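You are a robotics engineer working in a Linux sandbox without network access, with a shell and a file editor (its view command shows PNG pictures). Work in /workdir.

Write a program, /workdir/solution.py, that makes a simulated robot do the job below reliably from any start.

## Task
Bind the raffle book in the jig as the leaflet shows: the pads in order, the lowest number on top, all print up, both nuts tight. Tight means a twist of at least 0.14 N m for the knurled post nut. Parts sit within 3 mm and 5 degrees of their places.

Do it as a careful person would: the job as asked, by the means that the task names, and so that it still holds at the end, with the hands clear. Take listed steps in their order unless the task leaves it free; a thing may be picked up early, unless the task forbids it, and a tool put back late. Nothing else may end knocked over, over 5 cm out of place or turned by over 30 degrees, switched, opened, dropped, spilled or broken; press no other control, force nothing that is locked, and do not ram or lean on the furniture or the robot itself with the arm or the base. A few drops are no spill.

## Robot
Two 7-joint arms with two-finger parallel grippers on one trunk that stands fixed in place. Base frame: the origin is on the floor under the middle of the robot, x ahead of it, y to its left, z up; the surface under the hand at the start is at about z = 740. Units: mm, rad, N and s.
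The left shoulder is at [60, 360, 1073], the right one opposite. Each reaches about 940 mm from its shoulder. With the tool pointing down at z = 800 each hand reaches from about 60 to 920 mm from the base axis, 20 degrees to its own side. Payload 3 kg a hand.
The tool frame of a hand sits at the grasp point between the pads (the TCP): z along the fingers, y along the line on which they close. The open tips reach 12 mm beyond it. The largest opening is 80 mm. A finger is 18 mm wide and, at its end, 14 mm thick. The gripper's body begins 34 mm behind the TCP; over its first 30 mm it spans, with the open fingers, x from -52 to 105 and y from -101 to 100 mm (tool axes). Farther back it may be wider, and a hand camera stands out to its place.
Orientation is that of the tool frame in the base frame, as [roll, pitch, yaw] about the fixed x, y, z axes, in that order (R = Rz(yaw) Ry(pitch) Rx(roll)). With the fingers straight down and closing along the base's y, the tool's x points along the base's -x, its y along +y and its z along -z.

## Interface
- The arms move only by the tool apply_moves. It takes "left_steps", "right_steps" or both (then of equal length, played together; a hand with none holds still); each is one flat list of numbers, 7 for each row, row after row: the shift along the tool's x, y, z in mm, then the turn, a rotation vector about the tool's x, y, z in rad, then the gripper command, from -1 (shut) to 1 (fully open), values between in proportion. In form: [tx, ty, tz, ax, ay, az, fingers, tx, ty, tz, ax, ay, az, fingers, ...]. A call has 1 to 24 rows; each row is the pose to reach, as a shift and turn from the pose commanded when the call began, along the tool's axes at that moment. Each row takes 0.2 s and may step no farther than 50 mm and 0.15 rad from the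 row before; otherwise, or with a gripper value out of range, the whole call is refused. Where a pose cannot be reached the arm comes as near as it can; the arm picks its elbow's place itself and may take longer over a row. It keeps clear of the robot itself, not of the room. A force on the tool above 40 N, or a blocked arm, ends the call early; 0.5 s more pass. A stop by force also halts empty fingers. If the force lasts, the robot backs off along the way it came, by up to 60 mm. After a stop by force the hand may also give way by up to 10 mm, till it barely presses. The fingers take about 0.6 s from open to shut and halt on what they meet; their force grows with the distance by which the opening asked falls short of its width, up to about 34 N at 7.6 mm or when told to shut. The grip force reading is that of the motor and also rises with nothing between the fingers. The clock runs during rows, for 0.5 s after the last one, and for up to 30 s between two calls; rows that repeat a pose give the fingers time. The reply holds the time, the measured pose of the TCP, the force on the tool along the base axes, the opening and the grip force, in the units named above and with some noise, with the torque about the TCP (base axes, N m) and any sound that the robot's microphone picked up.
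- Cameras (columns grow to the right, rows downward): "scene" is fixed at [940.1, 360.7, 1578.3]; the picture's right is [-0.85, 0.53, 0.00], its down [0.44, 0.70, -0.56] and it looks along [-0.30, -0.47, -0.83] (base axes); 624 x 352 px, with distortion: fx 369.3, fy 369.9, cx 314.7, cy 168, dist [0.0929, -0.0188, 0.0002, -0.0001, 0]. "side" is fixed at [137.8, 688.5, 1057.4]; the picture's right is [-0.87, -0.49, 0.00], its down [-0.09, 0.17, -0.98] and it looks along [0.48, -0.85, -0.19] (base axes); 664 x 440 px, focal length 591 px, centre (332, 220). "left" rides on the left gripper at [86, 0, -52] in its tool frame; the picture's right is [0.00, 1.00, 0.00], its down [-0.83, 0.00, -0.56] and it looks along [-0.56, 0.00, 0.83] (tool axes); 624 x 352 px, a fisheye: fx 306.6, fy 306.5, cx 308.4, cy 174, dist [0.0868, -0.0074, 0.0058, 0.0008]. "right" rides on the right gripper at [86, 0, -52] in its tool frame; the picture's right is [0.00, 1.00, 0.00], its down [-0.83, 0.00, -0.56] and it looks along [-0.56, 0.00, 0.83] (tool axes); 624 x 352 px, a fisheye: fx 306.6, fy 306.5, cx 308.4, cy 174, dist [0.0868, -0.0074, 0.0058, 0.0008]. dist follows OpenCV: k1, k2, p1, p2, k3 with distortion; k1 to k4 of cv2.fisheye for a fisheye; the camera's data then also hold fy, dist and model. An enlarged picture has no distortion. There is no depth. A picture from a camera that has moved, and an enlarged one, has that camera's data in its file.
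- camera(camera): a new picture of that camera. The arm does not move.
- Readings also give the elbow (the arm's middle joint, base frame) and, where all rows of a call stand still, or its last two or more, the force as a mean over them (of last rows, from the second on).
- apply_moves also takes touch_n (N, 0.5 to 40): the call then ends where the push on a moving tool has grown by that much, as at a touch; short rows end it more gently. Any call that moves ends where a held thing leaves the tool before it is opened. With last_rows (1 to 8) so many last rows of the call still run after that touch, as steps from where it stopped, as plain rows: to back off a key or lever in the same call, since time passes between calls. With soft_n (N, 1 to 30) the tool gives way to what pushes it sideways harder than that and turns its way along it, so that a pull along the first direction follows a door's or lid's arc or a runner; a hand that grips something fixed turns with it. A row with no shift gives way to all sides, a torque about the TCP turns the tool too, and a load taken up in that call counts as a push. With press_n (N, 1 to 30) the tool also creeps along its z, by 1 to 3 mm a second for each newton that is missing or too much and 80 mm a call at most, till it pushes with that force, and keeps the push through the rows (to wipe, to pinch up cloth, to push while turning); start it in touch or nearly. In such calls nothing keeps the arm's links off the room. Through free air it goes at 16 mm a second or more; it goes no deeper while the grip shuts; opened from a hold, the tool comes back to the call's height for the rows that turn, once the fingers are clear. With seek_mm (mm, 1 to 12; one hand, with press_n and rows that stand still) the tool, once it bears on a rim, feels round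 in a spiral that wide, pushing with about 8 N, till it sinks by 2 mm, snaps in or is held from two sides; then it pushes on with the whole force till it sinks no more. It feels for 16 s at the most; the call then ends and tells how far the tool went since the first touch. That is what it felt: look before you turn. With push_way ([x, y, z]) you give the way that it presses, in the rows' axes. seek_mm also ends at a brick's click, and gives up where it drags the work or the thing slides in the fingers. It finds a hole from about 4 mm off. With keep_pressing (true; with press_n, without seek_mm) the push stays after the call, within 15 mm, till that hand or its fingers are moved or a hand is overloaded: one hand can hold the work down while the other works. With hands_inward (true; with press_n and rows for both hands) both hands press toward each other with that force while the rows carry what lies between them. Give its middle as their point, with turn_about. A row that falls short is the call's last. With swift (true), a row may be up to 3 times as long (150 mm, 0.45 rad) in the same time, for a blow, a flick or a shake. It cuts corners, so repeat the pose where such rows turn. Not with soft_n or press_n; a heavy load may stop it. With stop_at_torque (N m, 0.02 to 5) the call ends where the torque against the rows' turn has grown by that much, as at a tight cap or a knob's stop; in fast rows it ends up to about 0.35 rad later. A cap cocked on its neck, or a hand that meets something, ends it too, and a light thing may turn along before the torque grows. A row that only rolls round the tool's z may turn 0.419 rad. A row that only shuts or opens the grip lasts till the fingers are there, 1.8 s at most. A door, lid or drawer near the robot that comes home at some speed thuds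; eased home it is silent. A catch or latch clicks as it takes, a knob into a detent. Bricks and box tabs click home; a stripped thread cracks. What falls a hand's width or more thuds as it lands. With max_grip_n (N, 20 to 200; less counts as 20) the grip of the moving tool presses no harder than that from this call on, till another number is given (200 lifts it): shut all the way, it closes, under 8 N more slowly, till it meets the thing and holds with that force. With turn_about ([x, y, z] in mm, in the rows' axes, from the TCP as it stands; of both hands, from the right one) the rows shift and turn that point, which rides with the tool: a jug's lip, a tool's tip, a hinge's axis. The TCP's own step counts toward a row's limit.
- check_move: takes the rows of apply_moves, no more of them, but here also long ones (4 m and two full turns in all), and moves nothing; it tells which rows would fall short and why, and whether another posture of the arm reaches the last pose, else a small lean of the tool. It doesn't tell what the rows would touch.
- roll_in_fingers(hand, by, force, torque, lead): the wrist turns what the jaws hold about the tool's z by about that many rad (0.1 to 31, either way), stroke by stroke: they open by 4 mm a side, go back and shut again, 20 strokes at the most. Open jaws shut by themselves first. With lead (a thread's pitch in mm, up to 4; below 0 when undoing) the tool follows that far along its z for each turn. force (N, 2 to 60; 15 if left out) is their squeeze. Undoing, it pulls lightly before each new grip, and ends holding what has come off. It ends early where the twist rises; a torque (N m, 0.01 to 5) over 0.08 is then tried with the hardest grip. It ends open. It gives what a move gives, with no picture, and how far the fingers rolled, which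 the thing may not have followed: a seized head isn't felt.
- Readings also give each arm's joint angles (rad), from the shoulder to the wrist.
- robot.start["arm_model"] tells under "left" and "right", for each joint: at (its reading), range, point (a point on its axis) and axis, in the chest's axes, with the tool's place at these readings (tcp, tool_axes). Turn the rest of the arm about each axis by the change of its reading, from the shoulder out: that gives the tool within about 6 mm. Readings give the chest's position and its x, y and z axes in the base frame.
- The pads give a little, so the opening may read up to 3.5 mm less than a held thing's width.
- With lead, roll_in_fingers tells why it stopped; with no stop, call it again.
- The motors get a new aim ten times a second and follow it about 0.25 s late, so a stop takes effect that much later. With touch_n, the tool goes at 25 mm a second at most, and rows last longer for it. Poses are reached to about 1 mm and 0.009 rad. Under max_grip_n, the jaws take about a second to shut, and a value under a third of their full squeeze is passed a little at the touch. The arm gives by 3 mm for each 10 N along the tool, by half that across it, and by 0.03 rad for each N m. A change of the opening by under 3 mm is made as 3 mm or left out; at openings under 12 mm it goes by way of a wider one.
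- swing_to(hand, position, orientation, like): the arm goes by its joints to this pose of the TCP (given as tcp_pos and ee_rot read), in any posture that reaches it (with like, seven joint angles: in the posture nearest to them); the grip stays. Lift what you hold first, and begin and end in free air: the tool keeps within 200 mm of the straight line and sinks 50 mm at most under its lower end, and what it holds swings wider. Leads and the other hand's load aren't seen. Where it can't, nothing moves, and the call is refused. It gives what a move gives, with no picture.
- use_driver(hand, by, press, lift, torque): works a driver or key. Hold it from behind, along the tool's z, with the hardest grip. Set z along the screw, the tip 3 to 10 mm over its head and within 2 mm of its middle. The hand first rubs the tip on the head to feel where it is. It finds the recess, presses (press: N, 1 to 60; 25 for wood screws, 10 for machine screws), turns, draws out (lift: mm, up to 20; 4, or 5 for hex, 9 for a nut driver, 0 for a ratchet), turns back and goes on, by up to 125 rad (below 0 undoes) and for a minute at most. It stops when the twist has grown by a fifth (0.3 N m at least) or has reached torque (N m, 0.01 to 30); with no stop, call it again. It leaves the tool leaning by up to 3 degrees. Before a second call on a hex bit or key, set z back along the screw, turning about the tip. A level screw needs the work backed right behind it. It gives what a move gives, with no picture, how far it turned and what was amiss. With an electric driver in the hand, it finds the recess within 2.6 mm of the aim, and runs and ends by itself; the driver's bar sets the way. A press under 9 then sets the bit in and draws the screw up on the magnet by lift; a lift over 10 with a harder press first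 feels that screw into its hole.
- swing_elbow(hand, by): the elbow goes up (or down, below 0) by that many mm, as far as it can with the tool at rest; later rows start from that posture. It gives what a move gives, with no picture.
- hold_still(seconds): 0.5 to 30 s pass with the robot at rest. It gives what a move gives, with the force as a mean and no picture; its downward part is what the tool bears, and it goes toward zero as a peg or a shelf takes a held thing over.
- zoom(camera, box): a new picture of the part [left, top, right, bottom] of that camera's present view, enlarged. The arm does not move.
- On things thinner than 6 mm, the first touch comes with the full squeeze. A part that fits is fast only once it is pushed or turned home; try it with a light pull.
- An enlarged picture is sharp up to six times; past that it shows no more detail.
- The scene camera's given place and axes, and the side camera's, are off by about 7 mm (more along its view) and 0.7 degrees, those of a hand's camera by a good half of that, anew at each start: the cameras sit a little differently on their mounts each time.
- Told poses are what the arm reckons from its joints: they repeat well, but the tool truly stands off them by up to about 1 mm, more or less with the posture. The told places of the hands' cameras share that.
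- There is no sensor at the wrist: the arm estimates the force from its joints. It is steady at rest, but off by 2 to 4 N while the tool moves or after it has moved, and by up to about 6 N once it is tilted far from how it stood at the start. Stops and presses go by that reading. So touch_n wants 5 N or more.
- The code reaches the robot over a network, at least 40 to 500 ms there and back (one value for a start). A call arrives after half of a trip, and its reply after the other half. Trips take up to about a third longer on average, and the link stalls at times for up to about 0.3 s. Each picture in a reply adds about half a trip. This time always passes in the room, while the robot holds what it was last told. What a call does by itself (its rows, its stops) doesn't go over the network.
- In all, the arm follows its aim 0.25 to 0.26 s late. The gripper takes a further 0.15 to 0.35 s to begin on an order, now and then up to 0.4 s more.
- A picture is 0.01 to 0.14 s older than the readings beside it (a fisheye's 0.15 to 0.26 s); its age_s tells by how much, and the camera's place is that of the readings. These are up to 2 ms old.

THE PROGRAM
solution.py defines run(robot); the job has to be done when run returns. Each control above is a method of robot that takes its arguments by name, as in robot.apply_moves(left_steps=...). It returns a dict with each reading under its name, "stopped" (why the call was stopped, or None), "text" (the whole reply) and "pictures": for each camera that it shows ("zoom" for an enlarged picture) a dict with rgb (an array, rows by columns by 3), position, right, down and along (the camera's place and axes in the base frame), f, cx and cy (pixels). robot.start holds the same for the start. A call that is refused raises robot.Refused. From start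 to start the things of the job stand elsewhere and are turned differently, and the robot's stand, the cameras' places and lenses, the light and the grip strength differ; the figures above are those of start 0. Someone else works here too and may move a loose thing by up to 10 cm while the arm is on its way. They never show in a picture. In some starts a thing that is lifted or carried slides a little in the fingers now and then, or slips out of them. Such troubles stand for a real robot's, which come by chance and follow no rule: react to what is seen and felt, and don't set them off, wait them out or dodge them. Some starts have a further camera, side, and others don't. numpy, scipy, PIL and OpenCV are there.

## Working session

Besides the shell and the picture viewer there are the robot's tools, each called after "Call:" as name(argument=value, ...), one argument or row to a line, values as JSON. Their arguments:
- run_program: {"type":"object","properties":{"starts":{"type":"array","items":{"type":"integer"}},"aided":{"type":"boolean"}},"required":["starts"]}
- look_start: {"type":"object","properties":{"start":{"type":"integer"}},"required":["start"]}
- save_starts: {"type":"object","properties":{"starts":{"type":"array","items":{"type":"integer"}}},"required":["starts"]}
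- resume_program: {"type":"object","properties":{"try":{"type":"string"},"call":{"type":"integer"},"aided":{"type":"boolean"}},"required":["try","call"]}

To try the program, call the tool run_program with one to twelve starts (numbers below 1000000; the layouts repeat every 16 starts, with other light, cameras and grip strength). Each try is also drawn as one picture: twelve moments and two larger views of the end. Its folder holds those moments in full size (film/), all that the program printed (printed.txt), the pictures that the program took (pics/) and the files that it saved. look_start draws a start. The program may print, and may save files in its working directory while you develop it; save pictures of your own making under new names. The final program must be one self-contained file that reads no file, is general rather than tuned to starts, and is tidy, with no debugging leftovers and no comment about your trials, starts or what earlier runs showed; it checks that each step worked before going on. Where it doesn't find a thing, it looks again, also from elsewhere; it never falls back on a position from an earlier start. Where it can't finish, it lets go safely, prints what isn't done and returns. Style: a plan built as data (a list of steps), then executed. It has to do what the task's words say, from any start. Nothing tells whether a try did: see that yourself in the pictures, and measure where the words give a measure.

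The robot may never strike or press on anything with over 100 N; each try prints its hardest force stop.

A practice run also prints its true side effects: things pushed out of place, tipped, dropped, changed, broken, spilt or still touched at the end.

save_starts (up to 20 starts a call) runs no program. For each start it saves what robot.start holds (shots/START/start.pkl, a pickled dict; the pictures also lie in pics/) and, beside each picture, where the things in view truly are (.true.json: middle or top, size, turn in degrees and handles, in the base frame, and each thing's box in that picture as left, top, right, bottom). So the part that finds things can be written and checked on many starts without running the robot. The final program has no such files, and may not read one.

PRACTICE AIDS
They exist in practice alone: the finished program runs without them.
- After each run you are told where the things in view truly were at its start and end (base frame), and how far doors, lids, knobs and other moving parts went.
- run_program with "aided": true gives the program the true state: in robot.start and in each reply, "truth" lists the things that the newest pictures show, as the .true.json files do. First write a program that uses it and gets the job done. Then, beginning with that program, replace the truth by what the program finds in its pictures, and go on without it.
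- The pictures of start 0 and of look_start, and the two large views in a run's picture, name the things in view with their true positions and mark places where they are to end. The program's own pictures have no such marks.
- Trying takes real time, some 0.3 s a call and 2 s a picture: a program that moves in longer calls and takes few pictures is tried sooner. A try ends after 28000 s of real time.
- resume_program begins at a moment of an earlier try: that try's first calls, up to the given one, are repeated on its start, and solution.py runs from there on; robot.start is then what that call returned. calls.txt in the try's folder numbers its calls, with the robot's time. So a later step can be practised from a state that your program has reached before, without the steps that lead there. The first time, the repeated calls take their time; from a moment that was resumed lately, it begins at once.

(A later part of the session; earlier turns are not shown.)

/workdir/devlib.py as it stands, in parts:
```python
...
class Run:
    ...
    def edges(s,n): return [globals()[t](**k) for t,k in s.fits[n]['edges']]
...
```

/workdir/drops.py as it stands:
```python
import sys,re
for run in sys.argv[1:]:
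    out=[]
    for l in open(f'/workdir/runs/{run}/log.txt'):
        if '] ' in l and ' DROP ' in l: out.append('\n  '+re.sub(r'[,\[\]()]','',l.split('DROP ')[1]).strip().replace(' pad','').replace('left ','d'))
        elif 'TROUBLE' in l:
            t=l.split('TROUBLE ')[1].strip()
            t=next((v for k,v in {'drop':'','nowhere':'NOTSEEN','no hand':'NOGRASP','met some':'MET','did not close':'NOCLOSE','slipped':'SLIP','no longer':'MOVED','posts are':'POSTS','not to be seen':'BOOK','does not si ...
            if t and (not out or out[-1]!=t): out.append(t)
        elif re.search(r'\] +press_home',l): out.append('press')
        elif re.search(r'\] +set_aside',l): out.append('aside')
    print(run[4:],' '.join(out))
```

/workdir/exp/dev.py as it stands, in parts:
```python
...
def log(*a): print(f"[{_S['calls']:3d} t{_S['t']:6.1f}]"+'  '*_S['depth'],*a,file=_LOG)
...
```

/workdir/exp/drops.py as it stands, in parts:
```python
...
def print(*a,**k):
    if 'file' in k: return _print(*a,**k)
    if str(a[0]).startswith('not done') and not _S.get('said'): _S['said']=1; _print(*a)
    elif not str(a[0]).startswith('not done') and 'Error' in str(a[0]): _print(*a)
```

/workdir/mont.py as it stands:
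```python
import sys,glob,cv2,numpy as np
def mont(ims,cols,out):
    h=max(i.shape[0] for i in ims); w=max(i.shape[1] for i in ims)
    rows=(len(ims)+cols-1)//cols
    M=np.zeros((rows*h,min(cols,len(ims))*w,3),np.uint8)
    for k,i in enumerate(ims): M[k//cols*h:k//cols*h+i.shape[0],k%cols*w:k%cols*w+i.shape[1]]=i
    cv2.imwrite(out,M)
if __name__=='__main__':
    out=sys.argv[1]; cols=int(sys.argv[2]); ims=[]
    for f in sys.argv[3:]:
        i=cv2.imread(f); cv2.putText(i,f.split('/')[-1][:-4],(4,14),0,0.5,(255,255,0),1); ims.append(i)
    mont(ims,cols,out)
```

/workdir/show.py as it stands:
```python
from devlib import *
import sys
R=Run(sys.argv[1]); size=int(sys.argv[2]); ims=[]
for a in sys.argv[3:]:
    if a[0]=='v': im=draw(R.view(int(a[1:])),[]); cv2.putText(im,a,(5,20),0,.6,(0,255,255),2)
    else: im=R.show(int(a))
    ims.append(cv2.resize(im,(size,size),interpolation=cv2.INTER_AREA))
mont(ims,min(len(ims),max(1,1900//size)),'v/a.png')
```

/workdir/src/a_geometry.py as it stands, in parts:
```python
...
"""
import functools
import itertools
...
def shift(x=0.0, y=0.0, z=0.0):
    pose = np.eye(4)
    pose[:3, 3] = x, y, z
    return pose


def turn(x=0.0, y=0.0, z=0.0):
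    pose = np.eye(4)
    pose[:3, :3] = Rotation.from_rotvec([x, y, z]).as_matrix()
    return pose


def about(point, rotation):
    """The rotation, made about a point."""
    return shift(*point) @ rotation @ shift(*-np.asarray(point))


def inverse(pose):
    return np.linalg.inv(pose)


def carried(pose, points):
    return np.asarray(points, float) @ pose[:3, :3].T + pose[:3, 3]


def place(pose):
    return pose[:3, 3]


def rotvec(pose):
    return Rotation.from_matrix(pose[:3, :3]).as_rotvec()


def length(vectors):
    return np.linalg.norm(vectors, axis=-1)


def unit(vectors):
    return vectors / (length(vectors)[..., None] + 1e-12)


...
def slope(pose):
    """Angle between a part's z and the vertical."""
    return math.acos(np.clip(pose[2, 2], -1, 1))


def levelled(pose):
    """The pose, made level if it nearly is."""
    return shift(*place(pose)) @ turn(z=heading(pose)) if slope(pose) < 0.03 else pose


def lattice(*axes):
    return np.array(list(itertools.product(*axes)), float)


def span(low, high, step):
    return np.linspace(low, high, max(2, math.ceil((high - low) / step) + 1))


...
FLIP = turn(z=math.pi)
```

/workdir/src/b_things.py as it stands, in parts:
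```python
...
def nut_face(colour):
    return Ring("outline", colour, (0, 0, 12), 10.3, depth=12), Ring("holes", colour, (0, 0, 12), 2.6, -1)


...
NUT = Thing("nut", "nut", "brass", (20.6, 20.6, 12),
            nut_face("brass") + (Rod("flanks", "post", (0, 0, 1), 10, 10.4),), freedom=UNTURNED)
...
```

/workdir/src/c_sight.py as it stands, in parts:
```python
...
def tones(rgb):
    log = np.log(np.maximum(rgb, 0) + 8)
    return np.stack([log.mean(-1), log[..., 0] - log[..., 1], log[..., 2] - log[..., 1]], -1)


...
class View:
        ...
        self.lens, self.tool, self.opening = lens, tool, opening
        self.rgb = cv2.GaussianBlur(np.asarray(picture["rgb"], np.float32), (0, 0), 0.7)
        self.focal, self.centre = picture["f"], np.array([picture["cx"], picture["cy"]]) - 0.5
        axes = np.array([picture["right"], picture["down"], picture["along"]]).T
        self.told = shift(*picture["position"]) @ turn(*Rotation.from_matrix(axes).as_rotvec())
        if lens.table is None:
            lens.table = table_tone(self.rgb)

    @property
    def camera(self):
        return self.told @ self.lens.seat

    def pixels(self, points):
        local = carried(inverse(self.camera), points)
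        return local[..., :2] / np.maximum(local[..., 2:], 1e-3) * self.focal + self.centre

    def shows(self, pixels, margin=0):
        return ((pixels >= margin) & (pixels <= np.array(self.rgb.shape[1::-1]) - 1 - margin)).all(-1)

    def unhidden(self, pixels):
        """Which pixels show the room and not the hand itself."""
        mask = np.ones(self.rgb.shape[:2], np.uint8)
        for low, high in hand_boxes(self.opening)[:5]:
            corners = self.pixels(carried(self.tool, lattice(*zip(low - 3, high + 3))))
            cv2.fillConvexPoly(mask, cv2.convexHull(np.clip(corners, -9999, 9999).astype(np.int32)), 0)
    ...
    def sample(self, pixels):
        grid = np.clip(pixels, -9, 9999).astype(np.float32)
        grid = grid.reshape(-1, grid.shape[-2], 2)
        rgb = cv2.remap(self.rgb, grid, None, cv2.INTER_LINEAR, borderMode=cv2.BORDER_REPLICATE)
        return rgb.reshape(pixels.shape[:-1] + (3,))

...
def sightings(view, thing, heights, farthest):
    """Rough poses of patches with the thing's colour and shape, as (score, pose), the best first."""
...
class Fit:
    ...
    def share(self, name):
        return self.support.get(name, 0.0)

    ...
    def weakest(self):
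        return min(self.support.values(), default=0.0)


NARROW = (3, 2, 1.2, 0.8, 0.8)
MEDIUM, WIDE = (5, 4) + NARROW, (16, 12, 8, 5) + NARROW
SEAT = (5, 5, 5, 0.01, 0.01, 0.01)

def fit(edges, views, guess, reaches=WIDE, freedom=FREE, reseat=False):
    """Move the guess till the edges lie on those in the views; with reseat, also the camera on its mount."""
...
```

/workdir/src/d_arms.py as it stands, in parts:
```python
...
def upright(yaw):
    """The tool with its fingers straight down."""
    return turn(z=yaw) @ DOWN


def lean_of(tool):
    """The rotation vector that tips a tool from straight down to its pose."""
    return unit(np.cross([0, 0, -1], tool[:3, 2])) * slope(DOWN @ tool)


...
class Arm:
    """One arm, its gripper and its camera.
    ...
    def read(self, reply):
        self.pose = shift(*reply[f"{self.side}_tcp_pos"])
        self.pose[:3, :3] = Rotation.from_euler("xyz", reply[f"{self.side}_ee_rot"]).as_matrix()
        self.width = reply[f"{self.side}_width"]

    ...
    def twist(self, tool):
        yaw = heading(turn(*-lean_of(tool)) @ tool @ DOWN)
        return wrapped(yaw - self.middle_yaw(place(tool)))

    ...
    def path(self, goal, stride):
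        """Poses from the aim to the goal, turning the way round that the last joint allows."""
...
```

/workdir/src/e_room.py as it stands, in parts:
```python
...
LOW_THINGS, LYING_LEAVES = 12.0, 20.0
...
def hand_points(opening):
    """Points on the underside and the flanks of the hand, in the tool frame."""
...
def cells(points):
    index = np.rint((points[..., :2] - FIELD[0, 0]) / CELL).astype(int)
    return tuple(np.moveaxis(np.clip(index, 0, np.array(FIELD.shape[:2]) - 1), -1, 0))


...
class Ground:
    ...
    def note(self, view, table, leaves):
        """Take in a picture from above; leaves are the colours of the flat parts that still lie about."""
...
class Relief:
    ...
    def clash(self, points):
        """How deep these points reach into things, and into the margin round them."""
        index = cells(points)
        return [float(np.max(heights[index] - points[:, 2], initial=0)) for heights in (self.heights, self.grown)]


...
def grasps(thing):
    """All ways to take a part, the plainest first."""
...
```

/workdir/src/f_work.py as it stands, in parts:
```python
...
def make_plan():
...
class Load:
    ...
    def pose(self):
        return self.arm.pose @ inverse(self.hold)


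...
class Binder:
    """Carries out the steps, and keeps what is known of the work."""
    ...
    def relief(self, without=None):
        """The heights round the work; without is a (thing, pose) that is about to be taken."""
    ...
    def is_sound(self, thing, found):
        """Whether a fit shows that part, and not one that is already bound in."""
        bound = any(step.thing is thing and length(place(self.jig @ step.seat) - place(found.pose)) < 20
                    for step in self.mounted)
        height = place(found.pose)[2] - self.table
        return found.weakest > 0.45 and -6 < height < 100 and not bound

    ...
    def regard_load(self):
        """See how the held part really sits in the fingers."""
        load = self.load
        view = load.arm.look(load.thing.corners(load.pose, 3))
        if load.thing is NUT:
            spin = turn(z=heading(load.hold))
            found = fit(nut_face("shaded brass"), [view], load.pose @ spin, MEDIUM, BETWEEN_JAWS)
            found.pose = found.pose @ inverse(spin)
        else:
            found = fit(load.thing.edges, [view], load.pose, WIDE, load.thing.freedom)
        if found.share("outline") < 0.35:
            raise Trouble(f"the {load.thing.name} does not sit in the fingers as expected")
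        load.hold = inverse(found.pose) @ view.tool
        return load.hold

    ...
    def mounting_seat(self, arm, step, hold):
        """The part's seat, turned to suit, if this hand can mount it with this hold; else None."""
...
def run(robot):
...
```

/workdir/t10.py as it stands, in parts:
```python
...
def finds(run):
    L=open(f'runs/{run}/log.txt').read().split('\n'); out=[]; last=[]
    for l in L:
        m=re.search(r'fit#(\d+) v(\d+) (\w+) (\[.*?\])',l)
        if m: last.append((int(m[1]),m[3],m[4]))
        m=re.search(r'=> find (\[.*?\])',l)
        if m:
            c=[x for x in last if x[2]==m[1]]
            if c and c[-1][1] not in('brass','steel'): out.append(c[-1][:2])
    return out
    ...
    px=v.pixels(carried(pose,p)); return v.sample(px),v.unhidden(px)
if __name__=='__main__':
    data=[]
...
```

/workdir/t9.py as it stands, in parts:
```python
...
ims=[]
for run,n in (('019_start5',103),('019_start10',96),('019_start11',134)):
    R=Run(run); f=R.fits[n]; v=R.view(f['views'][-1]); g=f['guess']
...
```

```bash
cd /workdir && python show.py 019_start5 470 78 80 81 && cp v/a.png v/b.png && python show.py 021_start106 470 73 74 75 && python -c "
import cv2,numpy as np
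cv2.imwrite('v/a.png',np.vstack([cv2.imread('v/b.png'),cv2.imread('v/a.png')]))"; grep -A1 -E "fit#(7[3-5]) " runs/021_start106/log.txt | cut -c1-170; grep -A1 -E "fit#(7[89]|8[01]) " runs/019_start5/log.txt | cut -c1-170
```

```text
[267 t 440.6]       fit#73 v66 red [607.48   7.31 812.92] yaw -91.65 n [-0.54  4.18] {'outline': 0.52, 'holes': 0.12}
[267 t 440.6]     => regard_load [36.28 -0.8  14.19] lean [-0.74  3.88  0.  ] yaw -178.29 cpu 0.1
--
[269 t 442.5]       fit#74 v67 red [605.66 -19.39 838.79] yaw -89.88 n [-0.02  0.08] {'outline': 0.88, 'holes': 1.0}
[269 t 442.5]     => regard_load [ 8.33 -0.27 12.3 ] lean [-0.11 -0.09 -0.  ] yaw 179.99 cpu 0.1
--
[272 t 446.3]       fit#75 v68 red [608.91   1.45 809.9 ] yaw -90.19 n [-0.1   0.86] {'outline': 0.49, 'holes': 0.06}
[272 t 446.3]     => regard_load [30.14 -3.08 18.86] lean [-0.19  0.68  0.  ] yaw -179.71 cpu 0.1
[283 t 501.4]       fit#78 v69 red [608.72  26.19 807.33] yaw -92.98 n [-0.17  6.6 ] {'outline': 0.45, 'holes': 0.16}
[283 t 501.4]     => regard_load [56.71 -0.85 14.96] lean [-0.71  6.48  0.  ] yaw -177.24 cpu 0.1
--
[285 t 503.6]       fit#79 v70 red [609.06  -3.31 829.85] yaw -89.91 n [ 0.35 -1.56] {'outline': 0.58, 'holes': 0.16}
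[285 t 503.6]     => regard_load [24.59 -4.33 22.  ] lean [ 0.14 -1.68  0.  ] yaw 179.20 cpu 0.1
--
[288 t 508.0]       fit#80 v71 red [604.29 -24.39 819.51] yaw -90.56 n [-0.2  -0.17] {'outline': 0.45, 'holes': 0.34}
[288 t 508.0]     => regard_load [19.88 -3.03 19.96] lean [-0.   -1.38 -0.  ] yaw 179.41 cpu 0.1
--
[291 t 511.3]       fit#81 v72 red [601.   -35.64 846.61] yaw -91.25 n [-0.85  0.26] {'outline': 0.47, 'holes': 0.5}
[291 t 511.3]     => regard_load [ 8.63  0.08 13.46] lean [-0.65 -1.65 -0.  ] yaw -179.94 cpu 0.1
```

View /workdir/v/a.png

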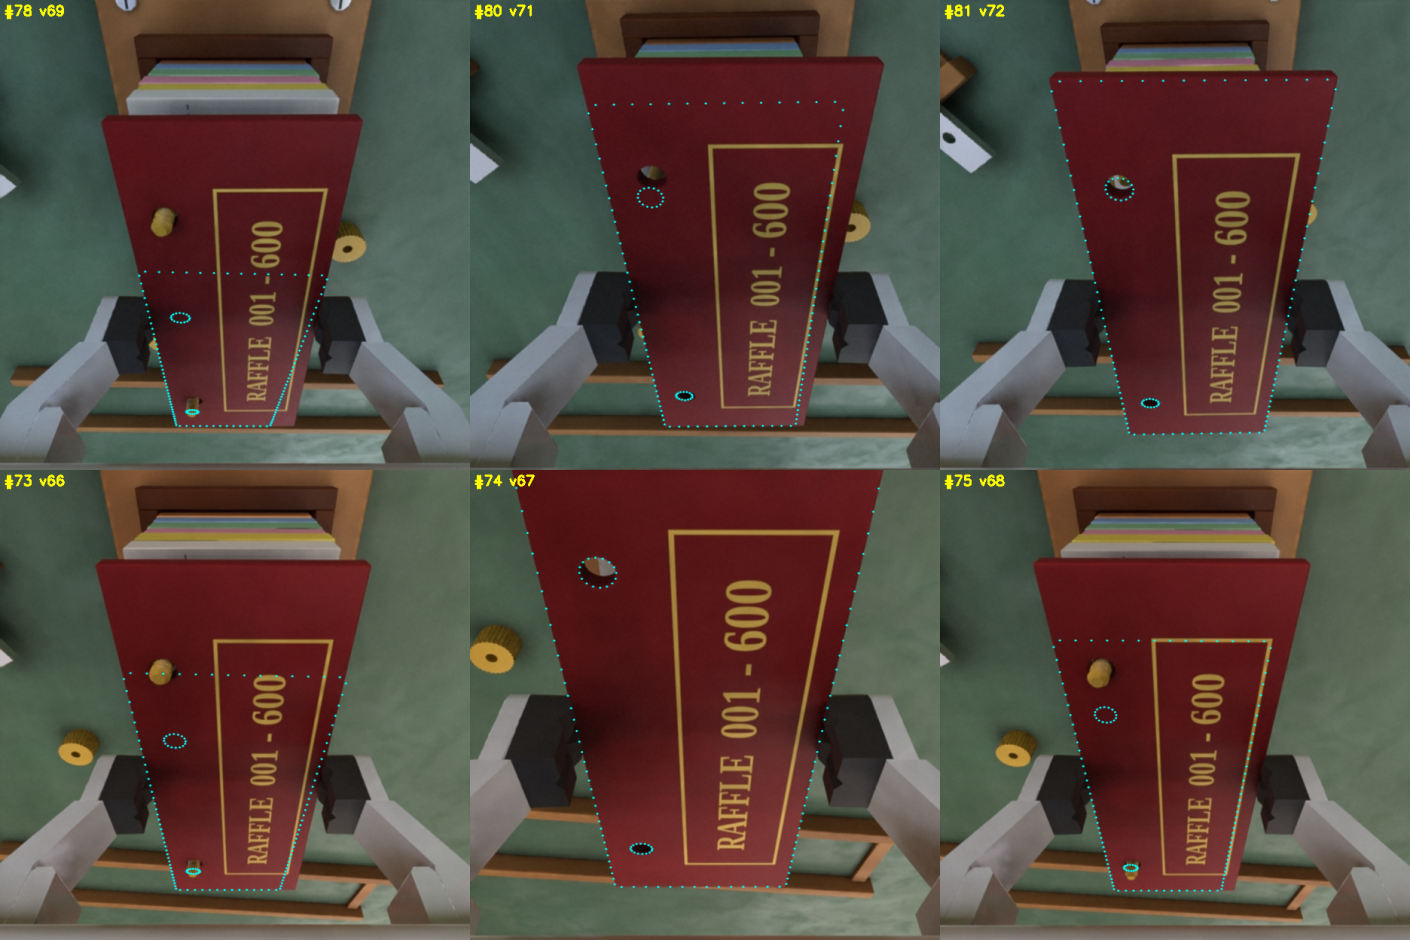

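```bash
cd /workdir && python - <<'EOF'
import re
p='src/c_sight.py'; s=open(p).read()
s=s.replace('''    @property
    def camera(self):
        return self.told @ self.lens.seat
''','''    @property
    def camera(self):
        return self.told @ self.lens.seat

    def brightened(self, gain):
        view = copy.copy(self)
        view.rgb = self.rgb * gain
        return view
''')
s=s.replace('''        return min(self.support.values(), default=0.0)
''','''        return min(self.support.values(), default=0.0)

    @property
    def merit(self):
        return self.share("outline") + sum(self.support.values())
''')
s+='''

def refit(edges, view, guess, freedom):
    """The best fit near a guess: searched ever wider, and as if in the hand's shadow, till one is plainly right."""
    fits = []
    for reaches, gain in itertools.product((NARROW, MEDIUM, WIDE), (1.0, 1.6, 2.4)):
        fits.append(fit(edges, [view.brightened(gain)], guess, reaches, freedom))
        if fits[-1].weakest > 0.8:
            break
    return max(fits, key=lambda found: found.merit)


def shows_print(view, thing, pose):
    """Whether the upper face of a pad or the cover is the printed one."""
    points = lattice(span(-65, 65, 2), np.arange(-20, 6, 2), thing.size[2:])
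    brightness = tones(view.sample(view.pixels(carried(pose, points))))[:, 0]
    return np.percentile(abs(np.diff(brightness)), 85) > 0.05
'''
open(p,'w').write(s)
p='src/a_geometry.py'; s=open(p).read()
s=s.replace('import functools','import copy\nimport functools'); open(p,'w').write(s)
EOF
cat > t13.py <<'EOF'
from devlib import *
import os,re
from multiprocessing import Pool
def job(run):
    R=Run(run); L=open(f'runs/{run}/log.txt').read().split('\n'); out=[]; ctx=''
    for l in L:
        m=re.search(r'\] +(find|take|regard_load|inspect|aim_point|calibrate)\b',l)
        if m: ctx=m[1]
        m=re.search(r'fit#(\d+) v(\d+) ([\w ]+?) \[',l)
        if not m or ctx not in('take','regard_load','inspect') or m[3] in('wood','post'): continue
        f=R.fits[int(m[1])]; v=R.view(f['views'][-1]); E=R.edges(f['n'])
        if m[3]=='shaded brass': E=nut_face('brass')
        t=time.process_time(); r=refit(E,v,f['guess'],f['args'][1]); t=time.process_time()-t
        out.append((run[2:],f['n'],ctx,m[3],[round(x,2) for x in f['support'].values()],[round(x,2) for x in r.support.values()],place(inverse(f['pose'])@r.pose).round(1).tolist(),round(math.degrees(length(rotvec(inverse(f['pose'])@r.pose))),1),round(t,1)))
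    return out
if __name__=='__main__':
    runs=[r for r in sorted(os.listdir('runs')) if r[:3] in('019','020','021')]
    out=sum(Pool(2).map(job,runs),[]); pickle.dump(out,open('v/t13.pkl','wb')); print(len(out),'mean cpu',np.mean([o[-1] for o in out]))
    for o in out:
        if (length(np.array(o[6]))>0.9 or o[7]>0.9 or o[5][0]<0.5) and not (o[0] in('0_start7','0_start27','1_start101','9_start5','9_start10') and o[1]>93): print(*o[:-1])
EOF
time python t13.py | sed "s/[(),']//g" | head -70
```

```text
1383 mean cpu 0.062472885032537964
9_start10 72 regard_load red [0.86 0.69] [0.92 1.0] [-1.1 0.2 -0.0] 1.3
9_start11 134 inspect brass [0.28 0.25 0.71] [1.0 0.81 0.86] [12.0 4.7 -12.1] 0.0
9_start11 136 inspect brass [0.3 0.25 0.79] [1.0 0.81 0.86] [11.9 4.6 -12.0] 0.0
9_start13 83 inspect steel [0.89 0.41] [0.98 0.69] [5.0 0.2 1.0] 2.3
9_start5 78 regard_load red [0.45 0.16] [0.85 0.53] [46.6 -1.3 3.2] 7.1
9_start5 79 regard_load red [0.58 0.16] [0.53 0.94] [16.1 -3.8 8.3] 1.6
9_start5 80 regard_load red [0.45 0.34] [0.45 0.5] [10.4 -2.7 6.0] 1.5
9_start8 18 regard_load orange [0.5 0.56] [0.47 0.97] [0.1 -0.0 0.0] 0.0
0_start21 45 regard_load blue [0.66 0.09] [0.74 1.0] [21.4 -0.0 -0.0] 0.2
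1_start101 79 inspect red [0.71 0.0] [0.73 0.06] [2.0 -0.5 1.5] 8.0
1_start104 57 inspect yellow [0.9 0.56] [0.99 0.72] [-0.8 -0.1 -0.2] 1.3
1_start105 10 regard_load red [0.42 0.94] [0.49 0.94] [-0.0 -0.0 -0.0] 0.1
1_start106 73 regard_load red [0.52 0.12] [0.93 0.5] [26.9 -1.1 2.7] 4.5
1_start106 75 regard_load red [0.49 0.06] [0.92 0.53] [21.7 -3.0 6.9] 0.8
1_start107 84 regard_load red [0.85 0.47] [0.9 0.41] [-0.1 0.1 0.1] 1.1
1_start109 81 regard_load steel [0.82 0.53] [0.9 0.66] [-1.9 -0.0 0.4] 0.3
1_start110 9 regard_load red [0.56 0.88] [0.73 0.95] [-0.0 -0.5 0.7] 1.0
1_start111 105 take brass [0.0 0.0 0.0] [0.0 0.0 0.0] [0.0 0.0 0.0] 0.0
real	1m1.393s
user	1m55.882s
sys	0m0.353s
```

```bash
cd /workdir && cat >> devlib.py <<'EOF'
class Fake:
    start=pickle.load(open('/workdir/shots/0/start.pkl','rb')); Refused=KeyError
def binder_at(run,i):
    st=pickle.load(open(f'/workdir/runs/{run}/state{i}.pkl','rb')); plan=make_plan(); b=Binder(Fake,plan)
    b.table,b.jig,b.leaflet,b.last_seen=st['table'],st['jig'],st['leaflet'],st['last_seen']; b.ground.heights=st['ground'].astype(float)
    for a,s in zip(b.arms,st['arms']): a.lens.seat,a.lens.table,a.jig,a.opening=s['seat'],s['table'],s['jig'],s['opening']
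    for s in plan[1:i]:
        if s.action!='tighten': b.mounted.append(s); b.loose.remove(s.thing)
    return b,plan[i]
EOF
cat > t14.py <<'EOF'
from devlib import *
b,step=binder_at('021_start104',9); R=Run('021_start104'); v=R.view(69); pose=levelled(R.fits[77]['pose'])
b.ground.note(v,b.table,{t.colour for t in b.loose if t is not NUT})
rel=b.relief((step.thing,pose))
for g in grasps(step.thing)[:14]:
    tool=pose@g.hold; a=b.arms[1]
    print(place(g.hold),np.degrees(lean_of(g.hold))[:2],round(g.cost,1),a.reaches(tool),np.round(rel.clash(carried(tool,hand_points(g.opening))),1),b.mounting_seat(a,step,g.hold) is not None)
c=cells(place(pose)); im=rel.heights[c[0]-60:c[0]+60,c[1]-60:c[1]+60]-b.table
cv2.imwrite('v/a.png',cv2.resize(np.clip(im*8,0,255).astype(np.uint8),None,fx=4,fy=4,interpolation=0))
EOF
python t14.py
```

```text
[-8.   0.  12.8] [ 0. -0.] 0.0 True [10.3 17.6] True
[ 8.  -0.  12.8] [0. 0.] 0.0 True [10.3 27.6] True
[-8.81  0.   13.32] [ 0.   -4.58] 1.1 True [8.2 9.2] True
[-7.19  0.   13.32] [0.   4.58] 1.1 True [12.  29.3] True
[ 8.81 -0.   13.32] [0.   4.58] 1.1 True [12.  28.6] True
[ 7.19 -0.   13.32] [-0.   -4.58] 1.1 True [ 9.5 25.8] True
[ 8.   0.  12.8] [ 0. -0.] 1.3 True [10.3 27.6] True
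[-24.    0.   12.8] [ 0. -0.] 1.3 True [ 0.3 10.3] True
[-8.   0.  12.8] [0. 0.] 1.3 True [10.3 17.6] True
[24.  -0.  12.8] [0. 0.] 1.3 True [10.3 27.6] True
[-8.   -0.46 13.19] [ 2.58 -0.  ] 2.0 True [5.4 5.6] True
[-8.    0.46 13.19] [-2.58 -0.  ] 2.0 True [14.5 31.9] True
[ 8.    0.46 13.19] [-2.58  0.  ] 2.0 True [14.5 31.9] True
[ 8.   -0.46 13.19] [2.58 0.  ] 2.0 True [5.4 5.8] True
```

View /workdir/v/a.png

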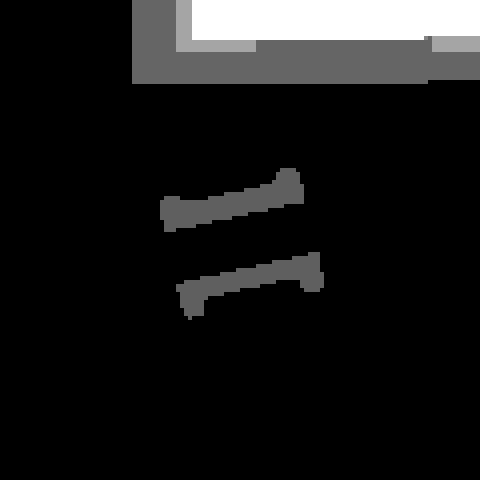

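```bash
cd /workdir && cat > t15.py <<'EOF'
from devlib import *
from scipy.optimize import least_squares
S=Fake.start; M=S['arm_model']
for k,v in M['left'].items(): print(k, v if not isinstance(v,list) or not isinstance(v[0],dict) else [(j['range']) for j in v])
print([j['range'] for j in M['right']['joints']])
EOF
python t15.py; sed -n 1,30p runs/021_start100/calls.txt | cut -c1-150 | head -5
```

```text
at [0.08308, -0.00698, 0.03927, 2.17992, 0.00035, 0.96744, 0.12182]
range [[-2.86234, 2.86234], [-1.72788, 1.72788], [-2.86234, 2.86234], [0.10472, 3.03687], [-2.86234, 2.86234], [-0.57596, 3.12414], [-3.64774, 2.07694]]
point [[60.0, 360.0, 0.0], [60.0, 360.0, 0.0], [57.8, 360.2, 316.0], [139.7, 350.1, 316.6], [500.2, 305.9, 167.1], [500.2, 305.9, 167.1], [587.6, 295.1, 60.2]]
axis [[0.0, 0.0, -1.0], [0.083, 0.9966, 0.0], [0.007, -0.0006, -1.0], [0.122, 0.9925, 0.0003], [-0.818, 0.1004, 0.5664], [0.1218, 0.9926, 0.0], [-0.0012, 0.0001, 1.0]]
slides [False, False, False, False, False, False, False]
tcp [587.7, 295.1, -39.8]
tool_axes [[-1.0, 0.0002, -0.0012], [0.0002, 1.0, -0.0001], [0.0012, -0.0001, -1.0]]
1 2.2 s apply_moves
2 5.2 s apply_moves
3 5.5 s zoom
4 8.7 s apply_moves
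5 11.6 s apply_movesTraceback (most recent call last):
  File "/workdir/t15.py", line 5, in <module>
    print([j['range'] for j in M['right']['joints']])
                               ~~~~~~~~~~^^^^^^^^^^
KeyError: 'joints'
```

```bash
cd /workdir && cat > t15.py <<'EOF'
from devlib import *
S=Fake.start; M=S['arm_model']
def fk(side,q):
    m=M[side]; T=np.eye(4); ax=[]; pt=[]
    for a,p,d in zip(m['axis'],m['point'],np.array(q)-m['at']):
        ax.append(T[:3,:3]@a); pt.append(carried(T,p)); T=T@about(p,turn(*unit(np.array(a))*d))
    E=shift(*m['tcp']); E[:3,:3]=Rotation.from_matrix(np.array(m['tool_axes']).T).as_matrix()
    return shift(z=1073.2)@T@E,np.array(ax),np.array(pt)+[0,0,1073.2]
def track(side,q,poses):
    lo,hi=np.array(M[side]['range']).T; worst=9
    for G in poses:
        for _ in range(12):
            T,ax,pt=fk(side,q); e=np.r_[(place(G)-place(T))/1000,rotvec(G@inverse(T))]
            J=np.vstack([np.cross(ax,(place(T)-pt)/1000).T,ax.T]); q=q+J.T@np.linalg.solve(J@J.T+1e-5*np.eye(6),e)
        worst=min(worst,np.minimum(q-lo,hi-q).min())
    return q,worst,np.linalg.svd(J)[1][-1],pt
if __name__=='__main__':
  print(M['right']['range'][6],M['right']['at'])
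  for x,z in((520,1000),(600,1000),(560,1100),(480,950)):
    for yaw in (0,90,180,-90):
        out=[]
        for side in('left','right'):
            a=Arm(Fake,side); G=shift(x,0,z)@turn(x=-a.sign*math.pi/2)@upright(a.sign*math.radians(yaw))
            q,w,sv,pt=track(side,np.array(M[side]['at']),a.path(G,20)); out.append(f"{q.round(1)} m{w:.2f} sv{sv:.2f} tw{a.twist(G):.1f}")
        print(x,z,yaw,'cam',G[:3,0].round(),*out)
EOF
python t15.py | sed 's/  */ /g'
```

```text
[-3.64774, 2.07694] [0.09215, 0.00995, 0.07313, 2.14571, -0.00087, 0.98594, 0.16633]
520 1000 0 cam [-1. 0. -0.] [ 0.2 0.3 0.2 2.3 1.8 1.3 -1. ] m0.72 sv0.22 tw1.4 [ 0.1 0.3 0.2 2.3 1.8 1.3 -1. ] m0.73 sv0.22 tw-1.4
520 1000 90 cam [-0. 0. 1.] [0.2 0.3 0.2 2.3 1.8 1.3 0.5] m0.72 sv0.22 tw3.0 [0.1 0.3 0.2 2.3 1.8 1.3 0.5] m0.73 sv0.22 tw-3.0
520 1000 180 cam [1. 0. 0.] [ 0.2 0.3 0.2 2.3 1.8 1.3 -4.2] m-0.54 sv0.22 tw-1.7 [ 0.1 0.3 0.2 2.3 1.8 1.3 -4.2] m-0.54 sv0.22 tw1.7
520 1000 -90 cam [-0. -0. -1.] [ 0.2 0.3 0.2 2.3 1.8 1.3 -2.6] m0.72 sv0.22 tw-0.1 [ 0.1 0.3 0.2 2.3 1.8 1.3 -2.6] m0.73 sv0.22 tw0.1
600 1000 0 cam [-1. 0. -0.] [ 0.1 0.5 0.3 2. 1.7 1.3 -0.9] m0.85 sv0.21 tw1.4 [ 0. 0.5 0.3 2. 1.7 1.3 -0.9] m0.87 sv0.21 tw-1.4
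600 1000 90 cam [-0. 0. 1.] [0.1 0.5 0.2 2. 1.7 1.3 0.6] m0.85 sv0.21 tw2.9 [0.1 0.5 0.3 2. 1.7 1.3 0.6] m0.88 sv0.21 tw-2.9
600 1000 180 cam [1. 0. 0.] [ 0. 0.5 0.3 2. 1.7 1.3 -4.1] m-0.44 sv0.21 tw-1.8 [-0. 0.5 0.3 2. 1.7 1.3 -4.1] m-0.45 sv0.20 tw1.8
600 1000 -90 cam [-0. -0. -1.] [ 0. 0.5 0.3 2. 1.7 1.3 -2.5] m0.85 sv0.21 tw-0.2 [ 0. 0.5 0.3 2. 1.7 1.3 -2.5] m0.87 sv0.21 tw0.2
560 1100 0 cam [-1. 0. -0.] [ 0.2 0.2 0.2 2.2 1.8 1.3 -0.8] m0.84 sv0.22 tw1.4 [ 0.2 0.2 0.2 2.2 1.8 1.3 -0.8] m0.84 sv0.22 tw-1.4
560 1100 90 cam [-0. 0. 1.] [0.2 0.2 0.2 2.2 1.8 1.3 0.8] m0.84 sv0.22 tw3.0 [0.2 0.2 0.2 2.2 1.8 1.3 0.8] m0.84 sv0.22 tw-3.0
560 1100 180 cam [1. 0. 0.] [ 0.2 0.2 0.1 2.2 1.8 1.3 -3.9] m-0.30 sv0.22 tw-1.7 [ 0.2 0.2 0.2 2.2 1.8 1.3 -3.9] m-0.30 sv0.22 tw1.7
560 1100 -90 cam [-0. -0. -1.] [ 0.2 0.2 0.1 2.2 1.8 1.3 -2.4] m0.84 sv0.22 tw-0.2 [ 0.2 0.2 0.2 2.2 1.8 1.3 -2.4] m0.84 sv0.22 tw0.2
480 950 0 cam [-1. 0. -0.] [ 0.2 0.3 0.2 2.4 1.9 1.4 -1.2] m0.63 sv0.22 tw1.5 [ 0.2 0.3 0.2 2.4 1.9 1.4 -1.2] m0.64 sv0.22 tw-1.5
480 950 90 cam [-0. 0. 1.] [0.2 0.3 0.2 2.4 1.9 1.4 0.4] m0.63 sv0.22 tw3.1 [0.2 0.3 0.2 2.4 1.9 1.4 0.4] m0.64 sv0.22 tw-3.1
480 950 180 cam [1. 0. 0.] [ 0.2 0.3 0.2 2.4 1.9 1.4 -4.3] m-0.68 sv0.22 tw-1.6 [ 0.2 0.3 0.2 2.4 1.9 1.4 -4.3] m-0.68 sv0.22 tw1.6
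480 950 -90 cam [-0. -0. -1.] [ 0.2 0.3 0.2 2.4 1.9 1.4 -2.8] m0.63 sv0.22 tw-0.1 [ 0.2 0.3 0.2 2.4 1.9 1.4 -2.8] m0.64 sv0.22 tw0.1
```

```bash
cd /workdir && python drops.py 020_start{7,9,12,14,15,16,21,22,26,27} | cut -c1-150 | grep -vE "^  back" | head -70; python show.py 020_start7 470 92 94 && cp v/a.png v/b.png && python show.py 020_start27 470 113 189 && python -c "
import cv2,numpy as np
cv2.imwrite('v/a.png',np.hstack([cv2.imread('v/b.png'),cv2.imread('v/a.png')]))"
```

```text
start7 
  orange d37 32 -14 10 2 aside 
  blue d235 -194 69 7 15 MET 
  green d0 1 1 65 11 press 
  pink d35 -28 -8 31 0 aside 
  yellow d36 47 -3 58 48 NOGRASP MOVED
start9 
  orange d40 42 -11 12 3 aside 
  blue d0 -6 -69 0 165 MET
start12 
  orange d39 39 -62 1 159 aside 
  blue d111 -105 -5 14 2 
  green d36 27 -9 23 0 aside 
  pink d0 0 1 65 13 press 
  yellow d253 213 93 2 9 
  white d138 -120 35 24 27 
  cover d72 44 71 -4 167 MET
start14 
  orange d79 72 -8 10 0 aside 
  blue d73 -61 71 2 180 aside 
  green d0 4 -15 22 0 aside 
  pink d0 -1 0 30 0 press 
  yellow d274 252 37 2 9 
  cover d73 78 74 2 170 aside aside MET 
  clamp strip d15 -4 7 67 9 aside aside 
  nut d34 -39 -172 -8 0 -41 -6 60 0 aside 
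  nut d85 -49 19 69 0 26 -67 -8 180 aside
start15 
  blue d0 -1 -1 16 0 press 
  green d73 89 -22 18 21 aside 
  pink d70 -52 -14 32 0 aside 
  yellow d107 77 63 2 21 aside 
  white d0 -6 -17 48 0 aside 
  cover d308 280 171 2 0 
  clamp strip d32 -1 74 -10 180 NOGRASP
start16 
  blue d0 7 -25 16 180 aside 
  pink d255 -237 25 4 9 
  yellow d107 111 2 36 35 aside 
  white d38 -28 81 4 165 NOGRASP
start21 
  orange d78 46 -12 12 3 aside 
  blue d0 -32 -12 16 0 aside 
  green d0 4 -66 4 169 MET
start22 
  blue d0 12 -75 -2 167 MET
start26 
  orange d71 48 -15 11 3 aside 
  blue d0 -14 -67 -2 164 MET
start27 
  blue d40 -42 1 38 67 NOGRASP MOVED NOGRASP MOVED NOGRASP
```

View /workdir/v/a.png

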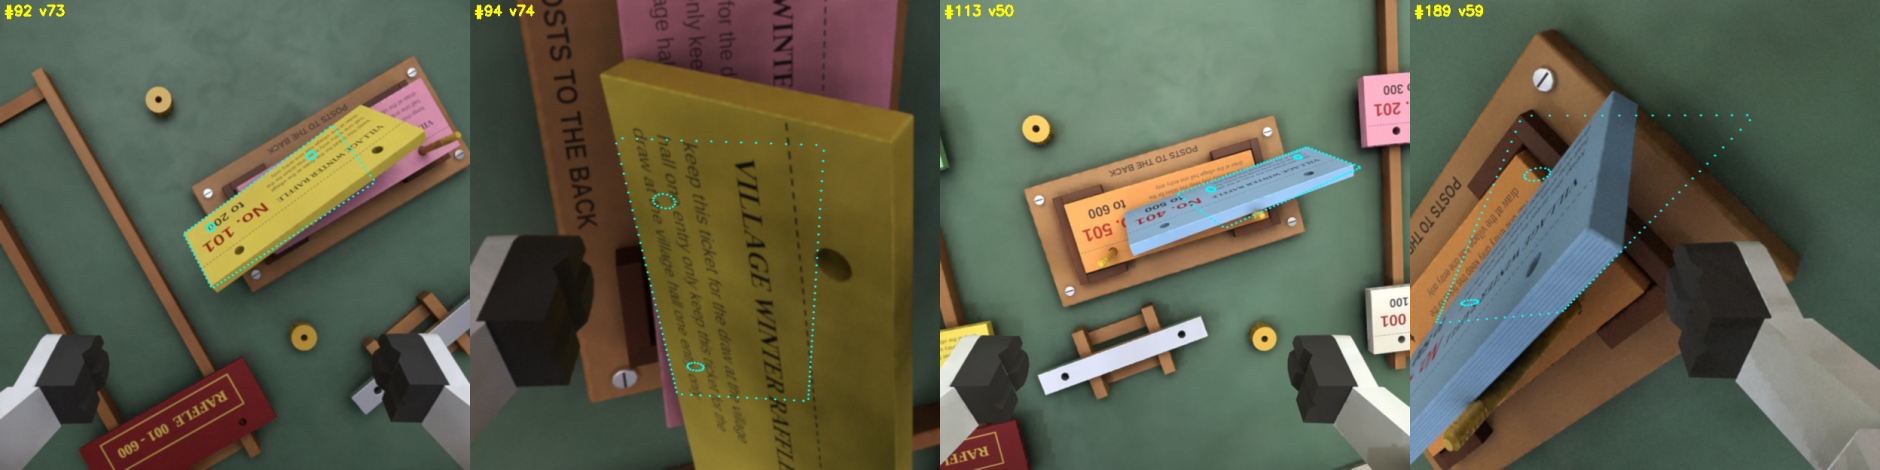

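```bash
cd /workdir && cat > t16.py <<'EOF'
from devlib import *
import re,sys
from multiprocessing import Pool
def identify(self, view, thing, rolls):
    fits = []
    heights = [self.table + thing.size[2] + lift for lift in (0, LOW_THINGS, 35, 60, 85)]
    flips = [shift()] if thing.kind in ("nut", "strip") else [shift(), FLIP]
    for roll, (_, rough) in itertools.product(rolls, sightings(view, thing, heights, self.leaflet)[:6]):
        tried = [fit(thing.edges, [view], rough @ turn(x=roll) @ flip, WIDE, thing.freedom) for flip in flips]
        fits += [found for found in tried if self.is_sound(thing, found)]
        if any(found.weakest > 0.75 for found in fits): break
    return max(fits, key=lambda found: found.merit, default=None)
def job(run):
    R=Run(run); out=[]; step=0; vs=[]; infind=False
    for l in open(f'runs/{run}/log.txt'):
        m=re.search(r'==== STEP (\d+)',l)
        if m: step=int(m[1])
        if re.search(r'\] +find ',l): infind=True
        if '=> find' in l or 'TROUBLE' in l: infind=False
        m=re.search(r'fit#(\d+) v(\d+)',l)
        if m and infind and 2<=step<=9 and (step,int(m[2])) not in vs: vs.append((step,int(m[2])))
    for step,n in vs:
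        b,st=binder_at(run,step); v=R.view(n); T=[t for t in v.truth or [] if st.thing.name.split()[0] in t['name'] and 'rest' not in t['name']]
        if not T: continue
        tilt=T[0]['tilt']; tilt=min(tilt,180-tilt)
        t=time.process_time(); f=identify(b,v,st.thing,(0,0.9,-0.9)); t=time.process_time()-t
        if f is None: out.append((run[4:],n,st.thing.colour,tilt,None)); continue
        err=length(carried(f.pose,[0,0,st.thing.size[2]/2])-T[0]['centre']); 
        if err>4 or abs(math.degrees(slope(f.pose))-tilt)>3.5 or tilt>30 or t>1.5: out.append((run[4:],n,st.thing.colour,tilt,round(math.degrees(slope(f.pose))),round(float(err),1),[round(x,2) for x in f.support.values()],round(t,1)))
    return out
if __name__=='__main__':
    for o in sum(Pool(2).map(job,[f'020_start{k}' for k in (7,27,9,12,14,15,16,21,22,26)]),[]): print(*o)
EOF
time python t16.py
```

```text
start7 57 pink 0 1 1.1 [1.0, 0.56] 1.5
start7 72 yellow 48 48 0.7 [0.97, 1.0] 0.8
start7 73 yellow 48 48 0.7 [0.97, 1.0] 1.0
start7 75 yellow 48 48 0.7 [0.96, 1.0] 1.0
start7 77 yellow 48 48 1.3 [0.97, 1.0] 0.9
start7 79 yellow 48 48 0.7 [0.95, 1.0] 0.9
start7 81 yellow 48 48 0.9 [0.98, 1.0] 0.9
start7 83 yellow 48 48 0.9 [0.91, 1.0] 1.0
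start7 85 yellow 48 48 0.8 [0.95, 1.0] 1.0
start7 87 yellow 48 48 0.9 [0.95, 1.0] 1.0
start27 37 blue 67 67 0.7 [0.99, 0.97] 0.8
start27 38 blue 67 67 0.9 [0.98, 1.0] 1.5
start27 42 blue 67 67 0.4 [0.96, 1.0] 1.5
start27 44 blue 67 67 0.9 [0.99, 1.0] 1.5
start27 45 blue 67 67 0.6 [0.96, 0.97] 1.5
start27 47 blue 67 67 0.8 [0.97, 0.94] 1.5
start27 49 blue 67 67 0.5 [0.95, 1.0] 1.6
start27 50 blue 67 86 53.0 [0.79, 1.0] 1.2
start27 51 blue 67 90 18.6 [1.0, 1.0] 1.1
start27 52 blue 67 67 1.3 [0.93, 0.97] 1.3
start27 53 blue 67 67 0.7 [0.96, 0.97] 0.9
start27 54 blue 67 77 12.1 [0.94, 1.0] 1.2
start27 55 blue 67 80 16.4 [1.0, 1.0] 1.1
start27 56 blue 67 78 19.8 [1.0, 1.0] 1.1
start27 57 blue 67 67 0.6 [0.94, 0.94] 0.6
start27 58 blue 67 84 16.1 [0.99, 1.0] 1.0
start27 60 blue 67 67 0.9 [0.87, 0.97] 1.5
start27 61 blue 67 None
start27 62 blue 67 67 0.7 [0.97, 0.91] 0.9
start27 63 blue 67 67 0.7 [0.98, 1.0] 1.4
start27 64 blue 67 80 15.8 [1.0, 1.0] 1.0
start27 65 blue 67 78 16.2 [1.0, 1.0] 1.1
start27 67 blue 67 78 15.3 [0.9, 1.0] 1.2
start27 69 blue 67 76 17.8 [1.0, 1.0] 1.2
start27 70 blue 67 67 0.6 [0.94, 1.0] 1.5
start27 72 blue 67 77 18.4 [1.0, 1.0] 1.2
start27 74 blue 67 80 18.9 [0.95, 1.0] 1.2
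start27 75 blue 67 78 16.1 [1.0, 1.0] 1.2
start27 77 blue 67 67 0.7 [0.99, 0.97] 1.4
start27 78 blue 67 89 22.3 [0.85, 1.0] 1.0
start27 79 blue 67 67 0.9 [0.97, 0.94] 1.4
start27 81 blue 67 67 0.9 [0.95, 1.0] 0.7
start14 100 steel 0 8 1.5 [1.0, 1.0] 0.6
start14 103 steel 0 7 1.8 [1.0, 1.0] 0.5
start14 109 steel 0 6 0.3 [1.0, 1.0] 0.5
start15 36 blue 0 1 0.8 [1.0, 0.75] 1.6
start15 53 pink 0 0 1.2 [1.0, 0.62] 1.6
start15 103 steel 0 4 1.7 [1.0, 1.0] 0.6
start15 104 steel 0 5 1.6 [1.0, 1.0] 0.6
start15 106 steel 0 4 1.6 [1.0, 1.0] 0.6
start15 107 steel 0 5 1.6 [1.0, 1.0] 0.6
start15 108 steel 0 6 1.9 [1.0, 1.0] 0.6
start15 110 steel 0 4 1.5 [1.0, 1.0] 0.5
start16 61 yellow 35 35 0.9 [0.84, 1.0] 0.7
start22 34 blue 0 1 0.9 [1.0, 0.72] 1.7
real	1m17.837s
user	2m28.826s
sys	0m1.679s
```

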